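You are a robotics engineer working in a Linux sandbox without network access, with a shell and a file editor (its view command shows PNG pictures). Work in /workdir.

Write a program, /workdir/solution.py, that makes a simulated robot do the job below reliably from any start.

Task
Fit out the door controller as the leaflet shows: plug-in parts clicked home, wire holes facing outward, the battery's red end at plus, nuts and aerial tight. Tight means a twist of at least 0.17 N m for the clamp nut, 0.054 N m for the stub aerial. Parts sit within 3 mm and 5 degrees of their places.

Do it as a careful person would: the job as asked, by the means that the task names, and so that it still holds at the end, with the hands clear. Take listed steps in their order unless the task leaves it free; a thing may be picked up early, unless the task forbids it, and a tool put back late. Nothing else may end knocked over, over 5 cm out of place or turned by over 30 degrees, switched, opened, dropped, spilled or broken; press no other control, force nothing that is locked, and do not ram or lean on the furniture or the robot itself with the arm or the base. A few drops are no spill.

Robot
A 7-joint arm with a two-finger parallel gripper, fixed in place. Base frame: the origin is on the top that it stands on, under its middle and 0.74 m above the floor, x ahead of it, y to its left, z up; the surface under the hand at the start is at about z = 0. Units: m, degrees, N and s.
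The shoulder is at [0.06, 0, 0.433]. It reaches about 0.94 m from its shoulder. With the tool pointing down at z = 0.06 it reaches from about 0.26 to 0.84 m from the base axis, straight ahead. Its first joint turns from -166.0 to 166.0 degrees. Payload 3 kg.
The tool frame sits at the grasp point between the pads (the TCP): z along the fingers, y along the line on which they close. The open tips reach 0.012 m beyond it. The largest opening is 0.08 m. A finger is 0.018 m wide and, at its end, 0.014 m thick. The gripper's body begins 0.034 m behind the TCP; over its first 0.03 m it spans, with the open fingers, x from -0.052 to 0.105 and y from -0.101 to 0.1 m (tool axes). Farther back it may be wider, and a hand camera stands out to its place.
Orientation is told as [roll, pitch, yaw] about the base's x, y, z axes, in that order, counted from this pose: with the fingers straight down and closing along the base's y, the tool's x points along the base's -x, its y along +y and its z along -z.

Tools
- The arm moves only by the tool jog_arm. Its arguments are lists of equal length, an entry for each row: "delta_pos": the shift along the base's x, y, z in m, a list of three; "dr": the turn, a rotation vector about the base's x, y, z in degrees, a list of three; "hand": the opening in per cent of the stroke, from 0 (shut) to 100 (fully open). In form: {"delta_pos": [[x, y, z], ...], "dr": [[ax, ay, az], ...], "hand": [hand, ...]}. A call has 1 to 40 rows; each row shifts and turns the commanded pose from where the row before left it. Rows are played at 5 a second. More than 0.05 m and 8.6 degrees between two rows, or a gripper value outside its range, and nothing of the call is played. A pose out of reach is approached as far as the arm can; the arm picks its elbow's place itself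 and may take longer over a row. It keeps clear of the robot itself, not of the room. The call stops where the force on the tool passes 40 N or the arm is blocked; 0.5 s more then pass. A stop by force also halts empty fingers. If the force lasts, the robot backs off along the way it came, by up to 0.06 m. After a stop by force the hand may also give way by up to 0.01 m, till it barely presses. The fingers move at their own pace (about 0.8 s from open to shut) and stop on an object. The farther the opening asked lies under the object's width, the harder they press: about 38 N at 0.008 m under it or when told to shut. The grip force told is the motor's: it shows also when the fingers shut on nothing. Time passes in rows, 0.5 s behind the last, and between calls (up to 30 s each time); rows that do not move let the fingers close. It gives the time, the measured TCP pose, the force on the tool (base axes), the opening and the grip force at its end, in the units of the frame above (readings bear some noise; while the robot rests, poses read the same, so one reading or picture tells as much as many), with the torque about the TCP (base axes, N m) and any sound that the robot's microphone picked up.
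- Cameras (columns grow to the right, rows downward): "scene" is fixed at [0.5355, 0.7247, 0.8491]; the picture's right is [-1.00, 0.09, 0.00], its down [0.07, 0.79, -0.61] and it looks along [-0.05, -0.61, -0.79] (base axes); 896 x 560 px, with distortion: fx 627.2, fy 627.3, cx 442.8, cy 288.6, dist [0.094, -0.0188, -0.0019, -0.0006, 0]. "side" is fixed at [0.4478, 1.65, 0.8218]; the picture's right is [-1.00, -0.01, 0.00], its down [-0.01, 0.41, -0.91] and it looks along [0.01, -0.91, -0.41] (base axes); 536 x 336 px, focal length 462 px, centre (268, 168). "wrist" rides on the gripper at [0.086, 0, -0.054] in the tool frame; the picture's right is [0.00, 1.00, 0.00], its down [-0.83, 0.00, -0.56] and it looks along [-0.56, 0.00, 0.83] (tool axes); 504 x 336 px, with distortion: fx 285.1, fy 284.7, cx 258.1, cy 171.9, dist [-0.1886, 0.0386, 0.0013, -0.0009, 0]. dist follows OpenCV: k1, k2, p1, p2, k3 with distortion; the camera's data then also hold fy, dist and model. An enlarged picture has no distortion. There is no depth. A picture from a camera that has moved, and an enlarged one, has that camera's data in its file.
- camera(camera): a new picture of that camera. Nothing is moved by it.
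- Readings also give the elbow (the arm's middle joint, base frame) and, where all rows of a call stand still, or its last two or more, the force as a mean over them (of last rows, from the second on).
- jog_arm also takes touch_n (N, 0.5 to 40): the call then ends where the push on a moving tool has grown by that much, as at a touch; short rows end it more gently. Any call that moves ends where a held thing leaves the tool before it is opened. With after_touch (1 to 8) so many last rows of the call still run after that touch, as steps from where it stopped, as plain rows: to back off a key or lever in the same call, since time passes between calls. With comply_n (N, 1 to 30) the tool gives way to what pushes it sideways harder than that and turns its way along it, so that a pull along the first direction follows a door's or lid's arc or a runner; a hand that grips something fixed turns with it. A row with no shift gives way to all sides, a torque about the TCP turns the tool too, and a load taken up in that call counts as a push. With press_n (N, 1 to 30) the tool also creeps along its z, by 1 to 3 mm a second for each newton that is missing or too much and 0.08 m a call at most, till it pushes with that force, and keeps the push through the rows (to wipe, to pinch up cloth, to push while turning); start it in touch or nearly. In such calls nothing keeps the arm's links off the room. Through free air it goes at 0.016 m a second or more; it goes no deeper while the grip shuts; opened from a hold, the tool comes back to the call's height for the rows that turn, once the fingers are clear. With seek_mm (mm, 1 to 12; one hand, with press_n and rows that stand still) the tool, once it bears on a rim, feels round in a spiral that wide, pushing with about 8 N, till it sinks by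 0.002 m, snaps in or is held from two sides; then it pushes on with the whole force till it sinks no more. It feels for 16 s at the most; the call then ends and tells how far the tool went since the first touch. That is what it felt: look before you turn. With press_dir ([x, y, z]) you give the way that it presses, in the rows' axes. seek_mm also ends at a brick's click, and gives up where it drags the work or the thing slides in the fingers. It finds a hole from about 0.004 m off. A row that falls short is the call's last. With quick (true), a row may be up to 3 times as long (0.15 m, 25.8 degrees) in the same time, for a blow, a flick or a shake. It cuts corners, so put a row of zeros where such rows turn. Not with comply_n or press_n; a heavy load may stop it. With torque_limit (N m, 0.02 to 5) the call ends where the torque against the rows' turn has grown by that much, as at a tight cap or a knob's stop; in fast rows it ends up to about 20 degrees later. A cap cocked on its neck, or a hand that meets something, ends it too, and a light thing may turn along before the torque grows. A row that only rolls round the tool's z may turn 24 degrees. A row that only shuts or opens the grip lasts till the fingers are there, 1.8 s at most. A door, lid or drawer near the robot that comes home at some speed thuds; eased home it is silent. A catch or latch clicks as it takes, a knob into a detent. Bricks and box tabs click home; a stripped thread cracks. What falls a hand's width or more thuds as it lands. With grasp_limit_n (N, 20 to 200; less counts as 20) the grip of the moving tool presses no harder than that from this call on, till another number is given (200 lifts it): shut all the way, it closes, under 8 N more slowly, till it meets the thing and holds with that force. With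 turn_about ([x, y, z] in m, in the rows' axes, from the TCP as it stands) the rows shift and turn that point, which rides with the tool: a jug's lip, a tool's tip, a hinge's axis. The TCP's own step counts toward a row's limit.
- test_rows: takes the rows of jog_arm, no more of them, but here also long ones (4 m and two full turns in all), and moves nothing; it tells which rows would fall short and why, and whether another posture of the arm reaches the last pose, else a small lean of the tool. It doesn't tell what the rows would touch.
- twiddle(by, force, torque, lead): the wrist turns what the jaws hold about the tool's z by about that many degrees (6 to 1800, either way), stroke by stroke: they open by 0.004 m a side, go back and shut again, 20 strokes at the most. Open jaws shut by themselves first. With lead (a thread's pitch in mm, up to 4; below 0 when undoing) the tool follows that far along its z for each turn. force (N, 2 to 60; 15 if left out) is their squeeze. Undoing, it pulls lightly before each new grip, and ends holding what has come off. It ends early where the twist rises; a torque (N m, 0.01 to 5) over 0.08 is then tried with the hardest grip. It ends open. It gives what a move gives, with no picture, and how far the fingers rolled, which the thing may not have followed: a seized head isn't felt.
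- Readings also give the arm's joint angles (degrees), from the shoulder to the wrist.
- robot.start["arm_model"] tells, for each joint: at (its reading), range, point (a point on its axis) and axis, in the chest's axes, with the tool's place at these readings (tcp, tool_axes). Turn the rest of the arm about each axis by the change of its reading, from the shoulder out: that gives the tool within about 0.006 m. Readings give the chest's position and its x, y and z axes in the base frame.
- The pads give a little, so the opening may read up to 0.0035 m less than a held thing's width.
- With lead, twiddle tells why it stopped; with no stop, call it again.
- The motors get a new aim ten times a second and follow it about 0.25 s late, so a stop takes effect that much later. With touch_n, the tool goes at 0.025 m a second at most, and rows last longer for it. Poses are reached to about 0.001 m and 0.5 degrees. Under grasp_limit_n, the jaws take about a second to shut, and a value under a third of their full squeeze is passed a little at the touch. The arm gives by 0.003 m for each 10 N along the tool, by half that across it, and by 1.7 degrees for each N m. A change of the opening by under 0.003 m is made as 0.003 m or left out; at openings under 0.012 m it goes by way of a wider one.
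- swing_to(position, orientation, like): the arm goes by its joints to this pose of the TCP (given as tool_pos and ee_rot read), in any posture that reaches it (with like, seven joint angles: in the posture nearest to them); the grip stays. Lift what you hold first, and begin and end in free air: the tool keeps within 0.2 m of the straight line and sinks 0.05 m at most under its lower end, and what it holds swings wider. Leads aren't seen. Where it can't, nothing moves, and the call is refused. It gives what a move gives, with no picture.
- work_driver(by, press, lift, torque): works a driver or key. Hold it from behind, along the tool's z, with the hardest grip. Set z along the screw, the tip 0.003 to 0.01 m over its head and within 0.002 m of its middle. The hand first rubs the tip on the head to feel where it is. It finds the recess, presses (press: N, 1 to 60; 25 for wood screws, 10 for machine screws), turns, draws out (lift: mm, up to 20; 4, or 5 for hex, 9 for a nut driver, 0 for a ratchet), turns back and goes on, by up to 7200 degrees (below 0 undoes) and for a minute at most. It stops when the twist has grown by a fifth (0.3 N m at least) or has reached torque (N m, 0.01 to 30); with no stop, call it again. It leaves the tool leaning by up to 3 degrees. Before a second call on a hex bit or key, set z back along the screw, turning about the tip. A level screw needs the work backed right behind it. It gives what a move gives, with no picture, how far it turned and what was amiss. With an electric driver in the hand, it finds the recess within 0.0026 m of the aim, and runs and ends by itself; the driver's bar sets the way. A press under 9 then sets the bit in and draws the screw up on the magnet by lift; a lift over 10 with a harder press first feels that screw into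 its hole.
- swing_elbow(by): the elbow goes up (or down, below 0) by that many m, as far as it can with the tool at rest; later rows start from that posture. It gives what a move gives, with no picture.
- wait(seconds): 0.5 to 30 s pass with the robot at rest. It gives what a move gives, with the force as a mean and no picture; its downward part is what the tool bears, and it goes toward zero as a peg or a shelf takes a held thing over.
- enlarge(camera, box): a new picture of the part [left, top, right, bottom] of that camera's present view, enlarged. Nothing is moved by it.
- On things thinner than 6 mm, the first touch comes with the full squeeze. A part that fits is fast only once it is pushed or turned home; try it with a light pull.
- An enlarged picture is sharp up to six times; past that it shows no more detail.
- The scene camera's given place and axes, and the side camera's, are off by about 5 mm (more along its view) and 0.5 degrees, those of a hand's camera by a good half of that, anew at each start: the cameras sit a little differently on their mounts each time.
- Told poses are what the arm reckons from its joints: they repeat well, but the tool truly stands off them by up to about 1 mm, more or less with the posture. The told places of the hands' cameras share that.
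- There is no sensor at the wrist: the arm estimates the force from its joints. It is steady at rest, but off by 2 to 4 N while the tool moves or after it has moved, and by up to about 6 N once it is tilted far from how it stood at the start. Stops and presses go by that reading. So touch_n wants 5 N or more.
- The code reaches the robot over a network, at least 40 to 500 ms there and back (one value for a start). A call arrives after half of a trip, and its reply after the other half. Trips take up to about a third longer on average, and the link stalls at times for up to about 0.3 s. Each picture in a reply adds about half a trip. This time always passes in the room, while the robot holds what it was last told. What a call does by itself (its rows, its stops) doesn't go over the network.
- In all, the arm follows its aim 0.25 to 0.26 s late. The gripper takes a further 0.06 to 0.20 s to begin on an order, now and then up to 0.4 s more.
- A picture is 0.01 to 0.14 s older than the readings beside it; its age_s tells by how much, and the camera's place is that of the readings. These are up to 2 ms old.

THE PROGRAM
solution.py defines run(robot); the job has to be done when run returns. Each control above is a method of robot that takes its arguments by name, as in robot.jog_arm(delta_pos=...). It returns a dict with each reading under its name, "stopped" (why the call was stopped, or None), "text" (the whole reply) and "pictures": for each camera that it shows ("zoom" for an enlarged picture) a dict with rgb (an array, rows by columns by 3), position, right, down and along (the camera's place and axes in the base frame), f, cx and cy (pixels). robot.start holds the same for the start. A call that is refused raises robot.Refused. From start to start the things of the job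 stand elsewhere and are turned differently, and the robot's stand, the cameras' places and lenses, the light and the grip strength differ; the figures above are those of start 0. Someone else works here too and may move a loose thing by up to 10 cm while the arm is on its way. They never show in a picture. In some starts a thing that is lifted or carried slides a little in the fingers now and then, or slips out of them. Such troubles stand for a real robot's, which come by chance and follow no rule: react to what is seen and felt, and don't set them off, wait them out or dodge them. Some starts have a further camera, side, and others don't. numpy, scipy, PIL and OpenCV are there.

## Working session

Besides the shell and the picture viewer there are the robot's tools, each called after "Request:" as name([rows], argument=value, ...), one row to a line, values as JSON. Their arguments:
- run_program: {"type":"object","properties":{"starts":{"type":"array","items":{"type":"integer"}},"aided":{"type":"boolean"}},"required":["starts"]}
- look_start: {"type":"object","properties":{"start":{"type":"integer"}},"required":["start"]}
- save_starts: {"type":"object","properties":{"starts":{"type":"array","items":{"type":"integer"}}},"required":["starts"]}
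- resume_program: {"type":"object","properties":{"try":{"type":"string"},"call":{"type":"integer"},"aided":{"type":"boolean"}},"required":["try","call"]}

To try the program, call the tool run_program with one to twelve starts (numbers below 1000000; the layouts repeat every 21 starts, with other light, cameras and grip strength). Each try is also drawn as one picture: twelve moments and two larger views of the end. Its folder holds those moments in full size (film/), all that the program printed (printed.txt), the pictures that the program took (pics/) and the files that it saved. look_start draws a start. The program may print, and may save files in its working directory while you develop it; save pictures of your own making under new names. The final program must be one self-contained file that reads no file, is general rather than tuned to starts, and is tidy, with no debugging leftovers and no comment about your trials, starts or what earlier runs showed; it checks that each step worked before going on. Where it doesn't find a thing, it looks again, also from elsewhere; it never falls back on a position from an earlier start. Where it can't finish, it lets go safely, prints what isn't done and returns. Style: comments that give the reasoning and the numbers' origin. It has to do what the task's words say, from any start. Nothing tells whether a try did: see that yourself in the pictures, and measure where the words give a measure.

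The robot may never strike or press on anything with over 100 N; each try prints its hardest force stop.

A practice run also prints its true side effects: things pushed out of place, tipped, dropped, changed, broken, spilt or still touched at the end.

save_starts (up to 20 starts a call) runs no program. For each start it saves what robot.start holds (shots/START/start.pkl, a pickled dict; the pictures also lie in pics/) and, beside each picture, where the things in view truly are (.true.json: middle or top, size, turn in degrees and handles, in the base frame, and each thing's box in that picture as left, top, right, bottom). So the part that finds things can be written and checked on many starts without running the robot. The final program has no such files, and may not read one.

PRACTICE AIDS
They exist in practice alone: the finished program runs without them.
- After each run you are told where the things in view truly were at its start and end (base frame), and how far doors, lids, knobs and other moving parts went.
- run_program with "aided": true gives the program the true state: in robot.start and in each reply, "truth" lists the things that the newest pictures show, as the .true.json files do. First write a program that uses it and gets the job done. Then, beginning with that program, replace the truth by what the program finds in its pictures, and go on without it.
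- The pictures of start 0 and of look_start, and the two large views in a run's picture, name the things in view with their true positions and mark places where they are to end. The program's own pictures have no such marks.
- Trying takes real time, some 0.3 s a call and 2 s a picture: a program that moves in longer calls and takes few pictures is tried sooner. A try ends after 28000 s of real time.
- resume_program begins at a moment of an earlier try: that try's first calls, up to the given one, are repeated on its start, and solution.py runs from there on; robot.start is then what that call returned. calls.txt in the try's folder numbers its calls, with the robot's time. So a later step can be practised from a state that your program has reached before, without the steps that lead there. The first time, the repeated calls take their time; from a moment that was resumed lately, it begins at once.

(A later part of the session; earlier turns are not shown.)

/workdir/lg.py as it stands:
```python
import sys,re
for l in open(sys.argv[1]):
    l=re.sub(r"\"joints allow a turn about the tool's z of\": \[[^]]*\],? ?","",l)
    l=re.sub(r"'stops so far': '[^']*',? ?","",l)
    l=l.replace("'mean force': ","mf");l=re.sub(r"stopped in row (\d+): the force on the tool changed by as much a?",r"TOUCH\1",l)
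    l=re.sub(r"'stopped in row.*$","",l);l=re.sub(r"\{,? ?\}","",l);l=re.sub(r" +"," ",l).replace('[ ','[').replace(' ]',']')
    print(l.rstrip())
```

View /workdir/v/m1.png

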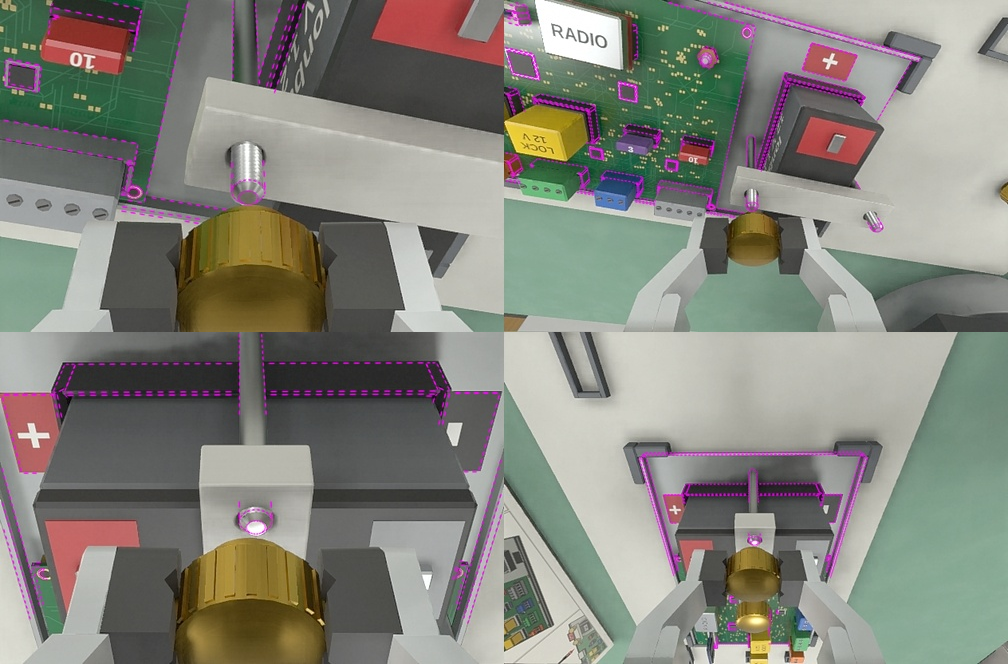

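```bash
cd /workdir
for n in 1 2 5 8 15 16 17 18; do echo -n "$n: "; python3 lg.py runs/014_start$n/out.txt | awk '/FITTED battery clamp/{f=1} f' | grep "twi \|ENTERED\|SCREWED\|off_seat" | sed -E "s/.*twi.*'torque': ([0-9.]+).* z ([0-9.]+) F.*rolled': ([0-9.]+), 'strokes': ([0-9]+).*/\3(\4)z\2/; s/.*ENTERED.*off \[.* (.*)\]/| in \1/; s/.*SCREWED/S/; s/.*off_seat/seen/" | tr '\n' ' ' | cut -c1-330; echo; done; grep -h "twiddle" runs/014_start8/texts.txt | sed -n 4p | cut -c1-900; grep -l twiddle runs/011*/texts.txt; python3 lg.py runs/011_start12/out.txt | grep -i "twi\|FITTED\|FAILED" | tail -12 | cut -c1-220
```

```text
1: | in 6.7 720.0(6)z93.5 720.0(6)z91.4 720.0(6)z89.5 205.0(4)z88.7 S True seen 0.7 -1.2 0.3 | in 2.4 720.0(5)z81.1 347.0(4)z79.1 S True seen 0.2 -0.0 0.1 

2: | in 6.4 720.0(5)z93.7 720.0(6)z91.6 720.0(6)z89.1 720.0(7)z89.7 720.0(6)z90.1 152.0(4)z91.0 S True seen 1.2 -3.4 2.5 50.0(2)z86.7 S True seen 0.4 -2.0 0.4 554.0(8)z91.3 S True seen 0.7 -1.8 0.8 | in 2.3 720.0(5)z81.0 339.0(5)z78.6 S True seen 0.3 -0.0 0.1 

5: | in 5.7 720.0(5)z93.7 720.0(6)z91.2 720.0(6)z89.8 647.0(7)z89.6 S True seen 0.3 -1.6 0.7 | in 2.1 720.0(5)z79.4 319.0(5)z79.6 S True seen 0.5 0.2 0.2 | in 7.5 720.0(6)z100.3 0.0(0)z96.8 0.0(0)z97.5 0.0(0)z97.0 0.0(0)z96.7 0.0(0)z96.5 S False | in 7. 720.0(5)z99.4 220.0(2)z94.1 0.0(0)z96.7 0.0(0)z96.9 0.0(0)z96.6 0.0(0)z96.6 S F

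8: | in 6.5 720.0(5)z93.9 720.0(6)z92.5 720.0(6)z90.5 203.0(4)z88.9 S True seen 1.0 -0.7 0.3 | in 2.9 720.0(5)z80.2 343.0(5)z79.2 S True seen 0.4 0.3 0.3 | in 7.5 240.0(2)z96.5 0.0(0)z97.2 0.0(0)z96.7 0.0(0)z96.8 0.0(0)z96.7 0.0(0)z96.8 S False 

15: | in 6.4 720.0(5)z94.6 720.0(6)z91.5 720.0(6)z89.5 494.0(6)z89.1 S True seen 0.1 -2.1 0.7 720.0(5)z89.0 567.0(8)z91.2 S True seen 0.2 -1.6 0.7 | in 2.6 720.0(5)z79.5 340.0(5)z78.2 S True seen 0.2 -0.6 0.1 

16: | in 6.2 720.0(5)z92.5 720.0(6)z91.2 720.0(6)z89.7 390.0(10)z89.5 S True seen 1.3 -0.7 0.3 | in 2.6 720.0(5)z79.4 356.0(4)z79.9 S True seen 1.0 -0.3 0.3 

17: | in 5.7 720.0(5)z92.6 720.0(6)z89.8 720.0(6)z88.6 217.0(4)z87.7 S True seen 0.2 -1.2 1.1 | in 7.5 720.0(5)z100.0 0.0(0)z96.2 0.0(0)z96.0 0.0(0)z96.0 0.0(0)z96.0 0.0(0)z96.5 S False | in 1.9 720.0(5)z79.2 336.0(5)z78.6 S True seen 0.8 0.2 0.2 

18: | in 6.8 720.0(6)z93.9 720.0(6)z92.5 720.0(6)z90.6 470.0(4)z92.5 720.0(7)z90.9 720.0(5)z91.2 S False seen 0.4 -1.7 0.4 2.0(2)z84.9 S True seen 0.5 -2.1 0.4 2.0(2)z85.3 S True seen 0.4 -2.3 0.5 20.0(2)z83.8 S True seen 0.4 -1.6 1.2 | in 2.2 720.0(5)z79.9 341.0(4)z78.6 S True seen 0.6 -0.3 0.1 

753 twiddle {'by': 720, 'force': 20, 'torque': 0.26, 'lead': 1.0} [0.]  time_s: 1261.6 | tool_pos: [0.3445, -0.2355, 0.0889] | ee_rot: [0.3, -0.3, -107.3] | ft_force: [0.0, 0.1, 0.4] | mean force: [0.04, -0.01, 0.52] | ft_torque: [-0.05, 0.11, 0.04] | opening: 0.0348 | finger_force: 0.2 | joint angles: [-21.4, 27.3, -6.0, 150.9, 58.5, 2.9, 22.2] | elbow: [0.2601, -0.0881, 0.6761] | chest position: [0.0, 0.0002, 0.4329] | chest axes: [[1.0, 0.0, 0.0], [0.0, 1.0, 0.0], [0.0, 0.0, 1.0]] | fingers rolled: 203.0 | strokes: 4 | stopped: the twist at the wrist rose to the torque asked for
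runs/011_start12/texts.txt
1740 2858 FITTED battery cpu 586 real 5592
1927 3155 FAILED battery clamp cpu 637 real 6096
1944 3259 twi {'by': 1800, 'force': 20, 'torque': 0.25, 'lead': 1.0} [0.] z 92.6 F [-0.2, -0.9, -0.1] o 35.7 {mf[-0.28, -0.58, 0.2], 'fingers rolled': 1190.0, 'strokes': 7}
1945 3320 twi {'by': 1800, 'force': 20, 'torque': 0.25, 'lead': 1.0} [0.] z 90.0 F [0.8, -1.2, 1.2] o 35.4 {mf[0.79, -1.26, 1.41], 'fingers rolled': 900.0, 'strokes': 6}
1946 3345 twi {'by': 1800, 'force': 20, 'torque': 0.25, 'lead': 1.0} [0.] z 89.6 F [-0.7, -0.9, 0.9] o 35.7 the twist at the wrist rose to the torque asked for {mf[-0.58, -0.81, 0.82], 'fingers rolled': 141.0, 'strokes':
1948 3348 FITTED clamp nut cpu 648 real 6737
1989 3483 twi {'by': 1800, 'force': 20, 'torque': 0.25, 'lead': 1.0} [0.] z 93.6 F [0.5, -0.3, -0.4] o 35.0 {mf[0.49, -0.35, -0.46], 'fingers rolled': 1150.0, 'strokes': 7}
1990 3543 twi {'by': 1800, 'force': 20, 'torque': 0.25, 'lead': 1.0} [0.] z 93.9 F [-1.3, -0.9, 1.3] o 35.0 {mf[-1.14, -0.84, 0.79], 'fingers rolled': 900.0, 'strokes': 6}
1991 3569 twi {'by': 1800, 'force': 20, 'torque': 0.25, 'lead': 1.0} [0.] z 95.0 F [-1.2, -0.9, 0.1] o 35.0 the twist at the wrist rose to the torque asked for {mf[-1.31, -0.74, 0.22], 'fingers rolled': 109.0, 'strokes':
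1993 3572 FITTED clamp nut cpu 661 real 7328
2012 3683 twi {'by': 1800, 'force': 20, 'torque': 0.08, 'lead': 1.0} [0.] z 80.1 F [-0.5, -2.2, 1.1] o 18.7 the twist at the wrist rose to the torque asked for {mf[-0.44, -2.09, 1.18], 'fingers rolled': 1061.0, 'strokes'
2014 3685 FITTED stub aerial cpu 670 real 7717
```

```bash
cd /workdir && grep -h "clamp" runs/014_start8/truth.txt | awk '$1>660 && $1<800' | cut -c1-110 | awk '{k=$2$3$4$5$6$7$8$9$10$11; if(!(k in s)){print; s[k]=1}}' | tail -12; ls start0/pics shots/0/pics; ls v | head -30
```

```text
711 clamp nut [0.47, -0.055, 0.06] 67.0 0 [0.052, 0.068]
721 clamp nut [0.47, -0.056, 0.008] 67.0 0 [0.0, 0.016]
739 clamp nut [0.344, -0.235, 0.116] -147.0 1 [0.108, 0.124]
742 clamp nut [0.344, -0.234, 0.1] -147.0 1 [0.092, 0.108]
758 clamp nut [0.345, -0.235, 0.081] -30.0 0 [0.073, 0.089]
778 clamp nut [0.276, -0.236, 0.116] 74.0 0 [0.108, 0.124]
781 clamp nut [0.275, -0.236, 0.101] 74.0 0 [0.092, 0.109]
782 clamp nut [0.275, -0.236, 0.101] 74.0 0 [0.093, 0.109]
787 clamp nut [0.277, -0.235, 0.095] 74.0 1 [0.087, 0.103]
791 clamp nut [0.275, -0.235, 0.094] 74.0 2 [0.086, 0.102]
795 clamp nut [0.278, -0.235, 0.095] 73.0 2 [0.087, 0.104]
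799 clamp nut [0.276, -0.234, 0.094] 73.0 2 [0.086, 0.103]
shots/0/pics:
000_scene.json
000_scene.png
000_scene.true.json
000_side.json
000_side.png
000_side.true.json
000_wrist.json
000_wrist.png
000_wrist.true.json

start0/pics:
000_scene.json
000_scene.png
000_side.json
000_side.png
000_wrist.json
000_wrist.png
D7.pkl
ba1.pkl
ba3.pkl
ba3.png
corr7.pkl
f0.png
f1.png
f12.png
f2.png
f5.png
f8.png
m1.png
m2.png
m3.png
poses7.pkl
sets.pkl
```

```bash
cd /workdir && ls && wc -l src/*
```

```text
ba.py
bak
dbg.py
devlib.py
ds.py
dv.py
e1.py
e2.py
e3.py
e4.py
fake.py
fk.py
fk.sh
lg.py
mk.sh
mont.py
ortho.py
pics
runs
shots
snap.sh
solution.py
src
start0
t1.py
t10.py
t11.py
t12.py
t13.py
t14.py
t15.py
t16.py
t17.py
t18.py
t19.py
t2.py
t20.py
t21.py
t22.py
t23.py
t24.py
t3.py
t4.py
t5.py
t6.py
t7.py
t8.py
t9.py
tmp
truth.py
v
x_first.py
x_stock.py
   197 src/a_geometry.py
   145 src/b_models.py
   135 src/c_vision.py
   103 src/d_kinematics.py
   176 src/e_room.py
   176 src/f_arm.py
   120 src/g_board.py
   219 src/h_parts.py
   101 src/i_table.py
   205 src/j_bench.py
   232 src/k_plan.py
   378 src/m_job.py
  2187 total
```

```bash
cd /workdir && cat src/m_job.py
```

```text
# ---------------------------------------------------------------- handling the parts

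def judge(kind, T, view, white, things):
    """A function that tells for poses near T the share of a part's edges that a view shows, and the likeness of its paint."""
    sheet = Sheet(view, white, things, kind.shape, apply(T, kind.shape.middle))
    sheet.blur(0.4)
    return lambda U: sheet.shares(sheet.probes(U, things), U)


class Hold:
    """A part between the pads, and its pose T in the tool's frame.

    One picture tells little about the distance from the camera, so T comes from where the part lay when it was
    taken. Later pictures are only compared with the first one, to see whether it has slid since.
    """

    def __init__(self, bench, part, squarely):
        arm = self.arm = bench.arm
        self.bench, self.part, self.kind, self.width, self.seen = bench, part, part.kind, arm.opening, None
        shape, lay = self.kind.shape, inv(arm.T) @ part.T
        # Shutting has turned the part's faces to the pads and centred it between them.
        across = pose(R=upright(Y))
        self.T = inv(across) @ righted(self.kind, across @ lay)
        self.T[1, 3] -= apply(self.T, shape.middle)[1]
        arm.load = np.vstack([apply(T, np.vstack([shape.corners[::3], shape.skin[0][::5]])) for T in (lay, self.T)])
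        if squarely:
            view = self.photo()
            self.T = self.fit(view, self.T, (0.3, 0.3, 0.3, 0.7, 0.7, 0.7), (1, 0.8, 0.6, 0.4, 0.3, 0.3))
            self.seen = self.fit(view, self.T, (1, 0.3, 1, 1, 2, 1), (0.6, 0.4, 0.3, 0.25, 0.2, 0.2))

    @property
    def grasp(self):
        return inv(self.T)

    @property
    def things(self):
        return self.bench.fixed() + self.bench.others([self.part])

    def photo(self):
        return self.arm.photo(apply(self.arm.T @ self.T, self.kind.shape.middle), self.kind.shape.radius + 0.008)

    def fit(self, view, T, doubt=(2, 0.3, 2, 1, 6, 1), sigmas=(1.5, 1.2, 1, 0.8, 0.6, 0.4, 0.3, 0.25, 0.2, 0.2)):
        """doubt is in mm and degrees, in the tool's axes: the pads fix the part across the jaws, along them it can slide and turn."""
        tool = self.arm.T
        axes = np.kron(np.eye(2), tool[:3, :3])
        prior = axes @ np.diag((np.array(doubt) * np.repeat([MM, np.pi / 180], 3)) ** -2.0) @ axes.T
        return inv(tool) @ refine(self.kind.shape, tool @ T, [view], sigmas, (tool @ T, prior), self.things)[0]

    def check(self):
        """Looks whether the part has slid between the pads, and follows it. Tells whether its pose is known."""
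        if self.seen is None:
            return False
        view, tool = self.photo(), self.arm.T
        shares = judge(self.kind, tool @ self.seen, view, self.bench.white, self.things)
        edges = shares(tool @ self.seen)[0]
        # A part that sits still shows 0.6 of its edges or more. It slides the way of gravity, or turns between the pads.
        down = unit(-tool[2, :3] * [1, 0, 1])
        starts = itertools.product((0, 3, 6), (0, -12, 12)) if edges < 0.6 else [(0, 0)]
        tries = [self.fit(view, pose(down * slid * MM, turn(Y, angle)) @ self.seen) for slid, angle in starts]
        better = [shares(tool @ T)[0] for T in tries]
        # Other light alone moves the fit by up to 1 mm, from one edge of a bevel to the other, but gains little by it.
        if max(better) > edges + 0.12:
            seen, edges = tries[np.argmax(better)], max(better)
            self.T, self.seen = seen @ inv(self.seen) @ self.T, seen
        return edges >= 0.3


class Job:
    """The leaflet's steps, each made of looking, taking, turning the part over where needed, and fitting it."""

    # Places to try where a part misses its seat (mm): along the camera's view, which is the least sure, and across it.
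    PECKS = ((0, 0), (1.5, 0), (-1.5, 0), (0, 1.3), (0, -1.3), (3, 0), (-3, 0))
    # The twist to tighten with, about 1.5 times what the task asks for (N m), and the thread's pitch (mm).
    THREADS = {NUT: (0.26, 1.0), AERIAL: (0.085, 0.7)}

    def __init__(self, arm):
        self.arm, self.bench, self.hold = arm, Bench(arm), None
        # The opening that the jaws last shut from, and so can go back to.
        self.loose = STROKE

    def transit(self):
        return self.bench.transit([self.hold.part] if self.hold else [])

    def hover(self, T):
        """Goes to a place straight above the TCP pose T, in a posture from which the arm can sink to it."""
        arm, room = self.arm, self.transit()
        height = max(0.03, arm.headroom(room, T))
        if not any(arm.travel(room, shifted(T, Z * height), q) for q in self.bench.room().approach(T, height, arm.q)):
            raise Trouble('no way for the arm')

    def come_down(self, T, force=8):
        """Sideways till the hand is over T, then down to it. Gives the height that is left."""
        over = shifted(T, Z * (self.arm.aim[2, 3] - T[2, 3]))
        if self.arm.slide(over, 0.04):
            raise Trouble(f'stopped: {self.arm.stopped}')
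        return self.arm.sink(T, force)

    def look_again(self, part, views):
        """Checks with one more picture that the part lies as it did, and refines its pose."""
        bench, kind = self.bench, part.kind
        things = bench.fixed() + bench.others([part])
        views.append(self.arm.photo(part.middle, kind.shape.radius + 0.01))
        prior = np.diag(np.r_[2 * MM, 2 * MM, 0.4 * MM, np.radians([0.8, 0.8, 3])] ** -2.0)
        T = refine(kind.shape, part.T, views, (1.5, 1.2, 1, 0.8, 0.6, 0.5, 0.4, 0.3, 0.3), (part.T, prior), things)[0]
        edges, paint = judge(kind, T, views[-1], bench.white, things)(T)
        # A low camera may have a neighbour in its way.
        in_sight = len(kind.shape.visible(T, views[-1], things)) > 0.5 * len(kind.shape.visible(T, views[-1]))
        if in_sight and (edges < 0.33 or paint < -0.25):
            part.lose(part.middle)
            raise Trouble('the part is not where it was')
        part.T = T

    def take(self, part, move):
        """Shuts the jaws on the part."""
        arm, kind, views = self.arm, part.kind, []
        arm.jaws(move.opening)
        self.hover(move.hand)
        # From here on the part is described in the same way as the move does.
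        part.T = planned = move.hand @ inv(move.grasp)
        self.look_again(part, views)
        change = level(part.T @ inv(planned))[:3, :3]
        shift = (part.middle - apply(planned, kind.shape.middle)) * [1, 1, 0]
        left = self.come_down(pose(move.hand[:3, 3] + shift, change @ move.hand[:3, :3]), 7)
        if arm.stopped:
            arm.slide(shifted(arm.aim, Z * 0.5 * MM))
        if left > 0.003:
            part.lose(part.middle)
            raise Trouble('the fingers met something above the part')
        self.look_again(part, views)
        self.loose = move.opening
        arm.jaws(0)
        # The pads' give makes the opening read up to 3.5 mm less than the part is wide.
        least, most = (move.width, move.width + 0.002) if move.goal is not None else (kind.shape.size.min(), move.opening - 0.002)
        if not max(least - 0.004, 0.002) < arm.opening < most:
            part.lose(part.middle)
            raise Trouble('the jaws missed the part')
        self.hold, part.tight = Hold(self.bench, part, move.goal is not None), False
        part.lose(part.middle)

    def let_go(self, slack):
        """Opens the jaws a little, and rises clear."""
        arm, hold = self.arm, self.hold
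        arm.load, self.hold = np.zeros((0, 3)), None
        hold.part.lose(apply(arm.T @ hold.T, hold.kind.shape.middle))
        arm.jaws(max(spread(hold.width + MM, slack), arm.asked))
        arm.rise(self.bench.room([hold.part], hold.part.last[2] + hold.kind.shape.size.max() / 2 - 0.015), 0.02)

    def parking(self):
        """A TCP pose that sets the part on open ground about as it is held, and the ground's height."""
        arm, room = self.arm, self.bench.room()
        lean = np.degrees(np.arcsin(arm.T[2, 0]))
        points = np.vstack([fingers(arm.opening, FINGER.corners) + MM * Z, arm.load])
        hands, grounds, costs = [], [], []
        for (rank, spot), share, yaw in itertools.product(enumerate(self.bench.open_spots(room, arm.T[:3, 3])), (1, 0.6, 0.3, 0), range(0, 360, 30)):
            R = spin(2, yaw) @ spin(1, lean * share) @ DOWN
            hands.append(pose(spot - Z * (points @ R[2]).min(), R))
            grounds.append(spot[2])
            costs.append(0.1 * rank + abs(lean) * (1 - share) / 30)
        hands = np.array(hands)
        costs += crowding(room, hands, arm.opening, spread(arm.opening, TAKING)) + room.reach(hands, arm.q)[1]
        return hands[costs.argmin()], grounds[costs.argmin()]

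    def put(self, move=None):
        """Lays the part on open ground, as the move has it or else just as it is held, and looks how it has settled."""
        arm, hold = self.arm, self.hold
        shape = hold.kind.shape
        arm.rise(self.transit(), 0.02)
        T, ground = (move.goal @ move.grasp, apply(move.goal, shape.corners)[:, 2].min()) if move else self.parking()
        self.hover(T)
        doubt = 0.008
        if move and hold.check():
            # If the part has turned between the pads, the hand makes up for as much of that as the table lets it.
            room, hand = self.bench.room(), T
            error = np.degrees(difference(move.goal, hand @ hold.T)[3:] @ hand[:3, 1])
            for R in [turn(hand[:3, 1], error * share) for share in (1, 0.6, 0.3, 0)] + [upright(-hand[:3, 2])]:
                T = grounded(shape, pose(hand[:3, 3], R @ hand[:3, :3]) @ hold.T, ground) @ hold.grasp
                if np.isfinite(crowding(room, shifted(T, Z * MM)[None], hold.width, spread(hold.width, TAKING))[0]):
                    break
            doubt = 0.003
        left = self.come_down(shifted(T, Z * doubt), 6) + doubt
        if not arm.stopped:
            left = arm.sink(shifted(T, -Z * doubt), 5, 0.008) - doubt
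        if left > doubt + 0.003:
            self.bench.avoid(apply(arm.T @ hold.T, shape.middle))
            raise Trouble('something is in the way of the part')
        arm.slide(shifted(arm.aim, Z * 0.4 * MM))
        self.let_go(TAKING)
        self.bench.study(hold.part, hold.part.last, 0.015)

    def line_up(self, seat):
        """Brings the part close over its seat, and measures both from there. Gives the seat as seen."""
        arm, bench, hold = self.arm, self.bench, self.hold
        arm.rise(self.transit(), 0.02)
        self.hover(seat @ hold.grasp)
        self.check_hold(seat)
        if self.come_down(shifted(seat @ hold.grasp, Z * (hold.part.entry + 0.008))) > 0.003:
            raise Trouble('something is in the way of the part')
        self.check_hold(seat)
        views = [arm.photo(seat[:3, 3], radius) for radius in (0.03, 0.07)]
        blockers = bench.others() + [(hold.kind.shape, arm.T @ hold.T)]
        # What the arm reckons of its pose is off by up to 1 mm, differently in each posture.
        prior = bench.board, belief(0.7, 0.15, 0.15)
        board = refine(CHASSIS, bench.board, views, (1.2, 1, 0.8, 0.6, 0.4, 0.3, 0.3, 0.25), prior, blockers)[0]
        return board @ inv(bench.board) @ seat

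    def check_hold(self, seat):
        """Makes sure that the part, as it is held now, can still go into its seat."""
        hold, room = self.hold, self.bench.room()
        known = hold.check()
        T = shifted(seat @ hold.grasp, Z * 0.002)[None]
        free = np.isfinite(crowding(room, T, hold.width, spread(hold.width, LEAVING - MM)) + room.reach(T)[1])[0]
        on_axis = hold.T[2, 2] < -np.cos(np.radians(3)) and np.hypot(*hold.grasp[:2, 3]) < 1.5 * MM
        if not (known and free and (on_axis or hold.kind.fixing != 'screw')):
            raise Trouble('the part has slid too far between the pads')

    def push_home(self, T, hard):
        """Pushes the part down till the hand is at T. Tells whether it is home, or a nut or the aerial on its thread."""
        arm, part = self.arm, self.hold.part
        if part.kind.fixing == 'screw':
            # On its thread's tip a part stands 4 mm or more lower than beside it.
            return arm.push(T, 6) < part.entry - 0.0024
        if part.kind.fixing == 'lay':
            left = arm.push(T, 10)
            return left < 0.002 or left < part.entry - 0.002 and arm.push(T, 20) < 0.002
        arm.clicked = False
        # Only a part that has found the socket's mouth gets the full force, unless nothing else has helped.
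        for force in (14, 24, 34, 45):
            left = arm.push(T, force)
            if arm.clicked or force > 20 and left > 0.004 and not hard:
                break
        return arm.clicked

    def enter(self, seat):
        """Gets the part home or onto its thread, trying round about where it misses. Gives the seat as felt."""
        arm, hold = self.arm, self.hold
        for hard, (along, across) in itertools.product((False, True), self.PECKS):
            side = unit((seat @ hold.grasp)[:3, 1] * [1, 1, 0])
            tried = shifted(seat, (along * np.cross(Z, side) + across * side) * MM)
            arm.slide(shifted(tried @ hold.grasp, Z * max(arm.aim[2, 3] - (tried @ hold.grasp)[2, 3], hold.part.entry + 0.002)), touch_n=10)
            if self.push_home(tried @ hold.grasp, hard):
                return tried
            out = max((tried @ hold.grasp)[2, 3] + hold.part.entry, arm.T[2, 3]) + 0.003
            if arm.slide(shifted(arm.aim, Z * (out - arm.aim[2, 3])), touch_n=30):
                self.let_go(LEAVING)
                raise Trouble('the part is stuck')
            self.check_hold(seat)
        raise Trouble('the part does not go in')

    def screw(self, seat):
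        """Turns the part down its thread. Tells whether the twist rose to what is asked for."""
        arm, hold = self.arm, self.hold
        torque, pitch = self.THREADS[hold.kind]
        home = seat[:3, 3] + Z * hold.grasp[2, 3]
        left, arm.load, arm.asked = arm.T[2, 3] - home[2], np.zeros((0, 3)), spread(hold.width, 0.012)
        # A nut takes six turns and the aerial three. The hand wanders as it works, so it is set true after every two.
        for _ in range(6):
            reply = arm.robot.twiddle(by=720, force=20, torque=torque, lead=pitch)
            arm.read(reply)
            left -= pitch * MM * reply['fingers rolled'] / 360
            arm.slide(pose(home + Z * max(left, 0), upright(-arm.T[:3, 2]) @ arm.T[:3, :3]), touch_n=10)
            if 'rose to the torque' in reply['text']:
                return True
        return False

    def seat(self, seat, standing_in):
        """Fits the held part, which may stand in its seat already."""
        arm, hold = self.arm, self.hold
        part, screws = hold.part, hold.kind.fixing == 'screw'
        if standing_in and (screws or self.push_home(shifted(arm.aim, Z * (seat - arm.T @ hold.T)[2, 3]), True)):
            seat = shifted(seat, (arm.T @ hold.T - seat)[:3, 3] * [1, 1, 0])
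        else:
            seat = self.enter(self.line_up(seat))
        part.tight = screws and self.screw(seat)
        self.let_go(LEAVING)
        if part.kind.fixing == 'click':
            part.T, part.fitted = self.bench.board @ part.seat, True

    def choose(self, part, shunned, stops):
        """The next move for a part; where it cannot be got at, one that takes a neighbour out of the way."""
        bench = self.bench
        room, room_with, seat = bench.room([part]), bench.room(), bench.board @ part.seat
        setting = part, room, room_with, seat, bench.open_spots(room, seat[:3, 3]), shunned
        move = plan(*setting, stops) or stops < 3 and plan(*setting, 3)
        if not move or reluctance(move.hand[None], shunned)[0] > 1:
            move = snatch(part, room, room_with, shunned) or move
        if move:
            return part, move
        loose = [other for other in bench.parts if other.T is not None and not other.fitted and other is not part]
        for other in sorted(loose, key=lambda other: np.linalg.norm(other.middle - part.middle))[:3]:
            move = np.linalg.norm(other.middle - part.middle) < 0.13 and snatch(other, bench.room([other]), room_with, shunned)
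            if move:
                return other, move
        part.lose(part.middle)
        raise Trouble('there is no way to take the part')

    def recover(self, trouble):
        """Gets the hand free and empty after trouble: what it holds is laid down, never let fall."""
        arm = self.arm
        for attempt in range(4):
            try:
                if self.hold and isinstance(trouble, Slipped):
                    self.hold.part.lose(arm.T[:3, 3])
                    arm.load, self.hold = np.zeros((0, 3)), None
                    self.loose = 0
                if self.hold is None:
                    if arm.asked == 0:
                        arm.jaws(self.loose)
                    arm.rise(self.transit(), 0.02)
                elif attempt < 2 and 'held back' not in str(trouble):
                    self.put()
                else:
                    arm.sink(shifted(arm.aim, -Z * arm.aim[2, 3]), 6)
                    arm.slide(shifted(arm.aim, Z * 0.5 * MM))
                    self.let_go(LEAVING)
                return
            except (Trouble, arm.robot.Refused) as more:
                trouble = more

    def fit(self, part):
        """Brings one part to its seat, whatever happens to it on the way."""
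        bench, shunned, stops = self.bench, [], 3
        for _ in range(16):
            try:
                if part.T is None and not bench.find_again(part):
                    return
                beside, above, angle = bench.off_seat(part)
                standing_in = beside < 0.0025 and above < part.entry - MM and angle < 7
                if standing_in and abs(above) < 0.002 and (part.tight or part.kind.fixing == 'lay' and angle < 3):
                    part.T, part.fitted = bench.board @ part.seat, True
                    return
                taken, move = self.choose(part, shunned, stops)
                # The hand's pose counts as one to shun until the step at it has worked.
                shunned.append(move.hand)
                self.take(taken, move)
                if move.goal is None:
                    self.put()
                    shunned, stops = [], 3
                    continue
                shunned[-1] = move.goal @ move.grasp
                if move.seats:
                    self.seat(move.goal, standing_in)
                else:
                    self.put(move)
                    stops = max(stops - 1, 0)
                shunned.pop()
                if part.fitted:
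                    return
            except (Trouble, self.arm.robot.Refused) as trouble:
                print(f'{part.kind.name}: {trouble}')
                self.recover(trouble)
                stops = 3

    def work(self):
        """Goes through the leaflet's steps; what would not go in its turn gets a second chance at the end."""
        parts = self.bench.parts
        self.bench.take_stock()
        # The clamp goes onto the battery, and the nuts onto the clamp.
        needs = {CLAMP: BATTERY, NUT: CLAMP}
        for part in parts + parts:
            if not part.fitted and all(other.fitted for other in parts if other.kind is needs.get(part.kind)):
                self.fit(part)
        self.arm.rise(self.transit(), 0.2 - self.arm.T[2, 3])


def run(robot):
    job = None
    try:
        job = Job(Arm(robot))
        job.work()
    except Exception as trouble:
        # Whatever ends the job, the hand must not be left holding a part.
        print(f'Stopped: {trouble!r}')
        if job:
            job.recover(trouble)
    missing = [part.kind.name for part in job.bench.parts if not part.fitted] if job else [kind.name for kind, *_ in STEPS]
    print('Not done: ' + ', '.join(missing) if missing else 'All parts are fitted.')
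```

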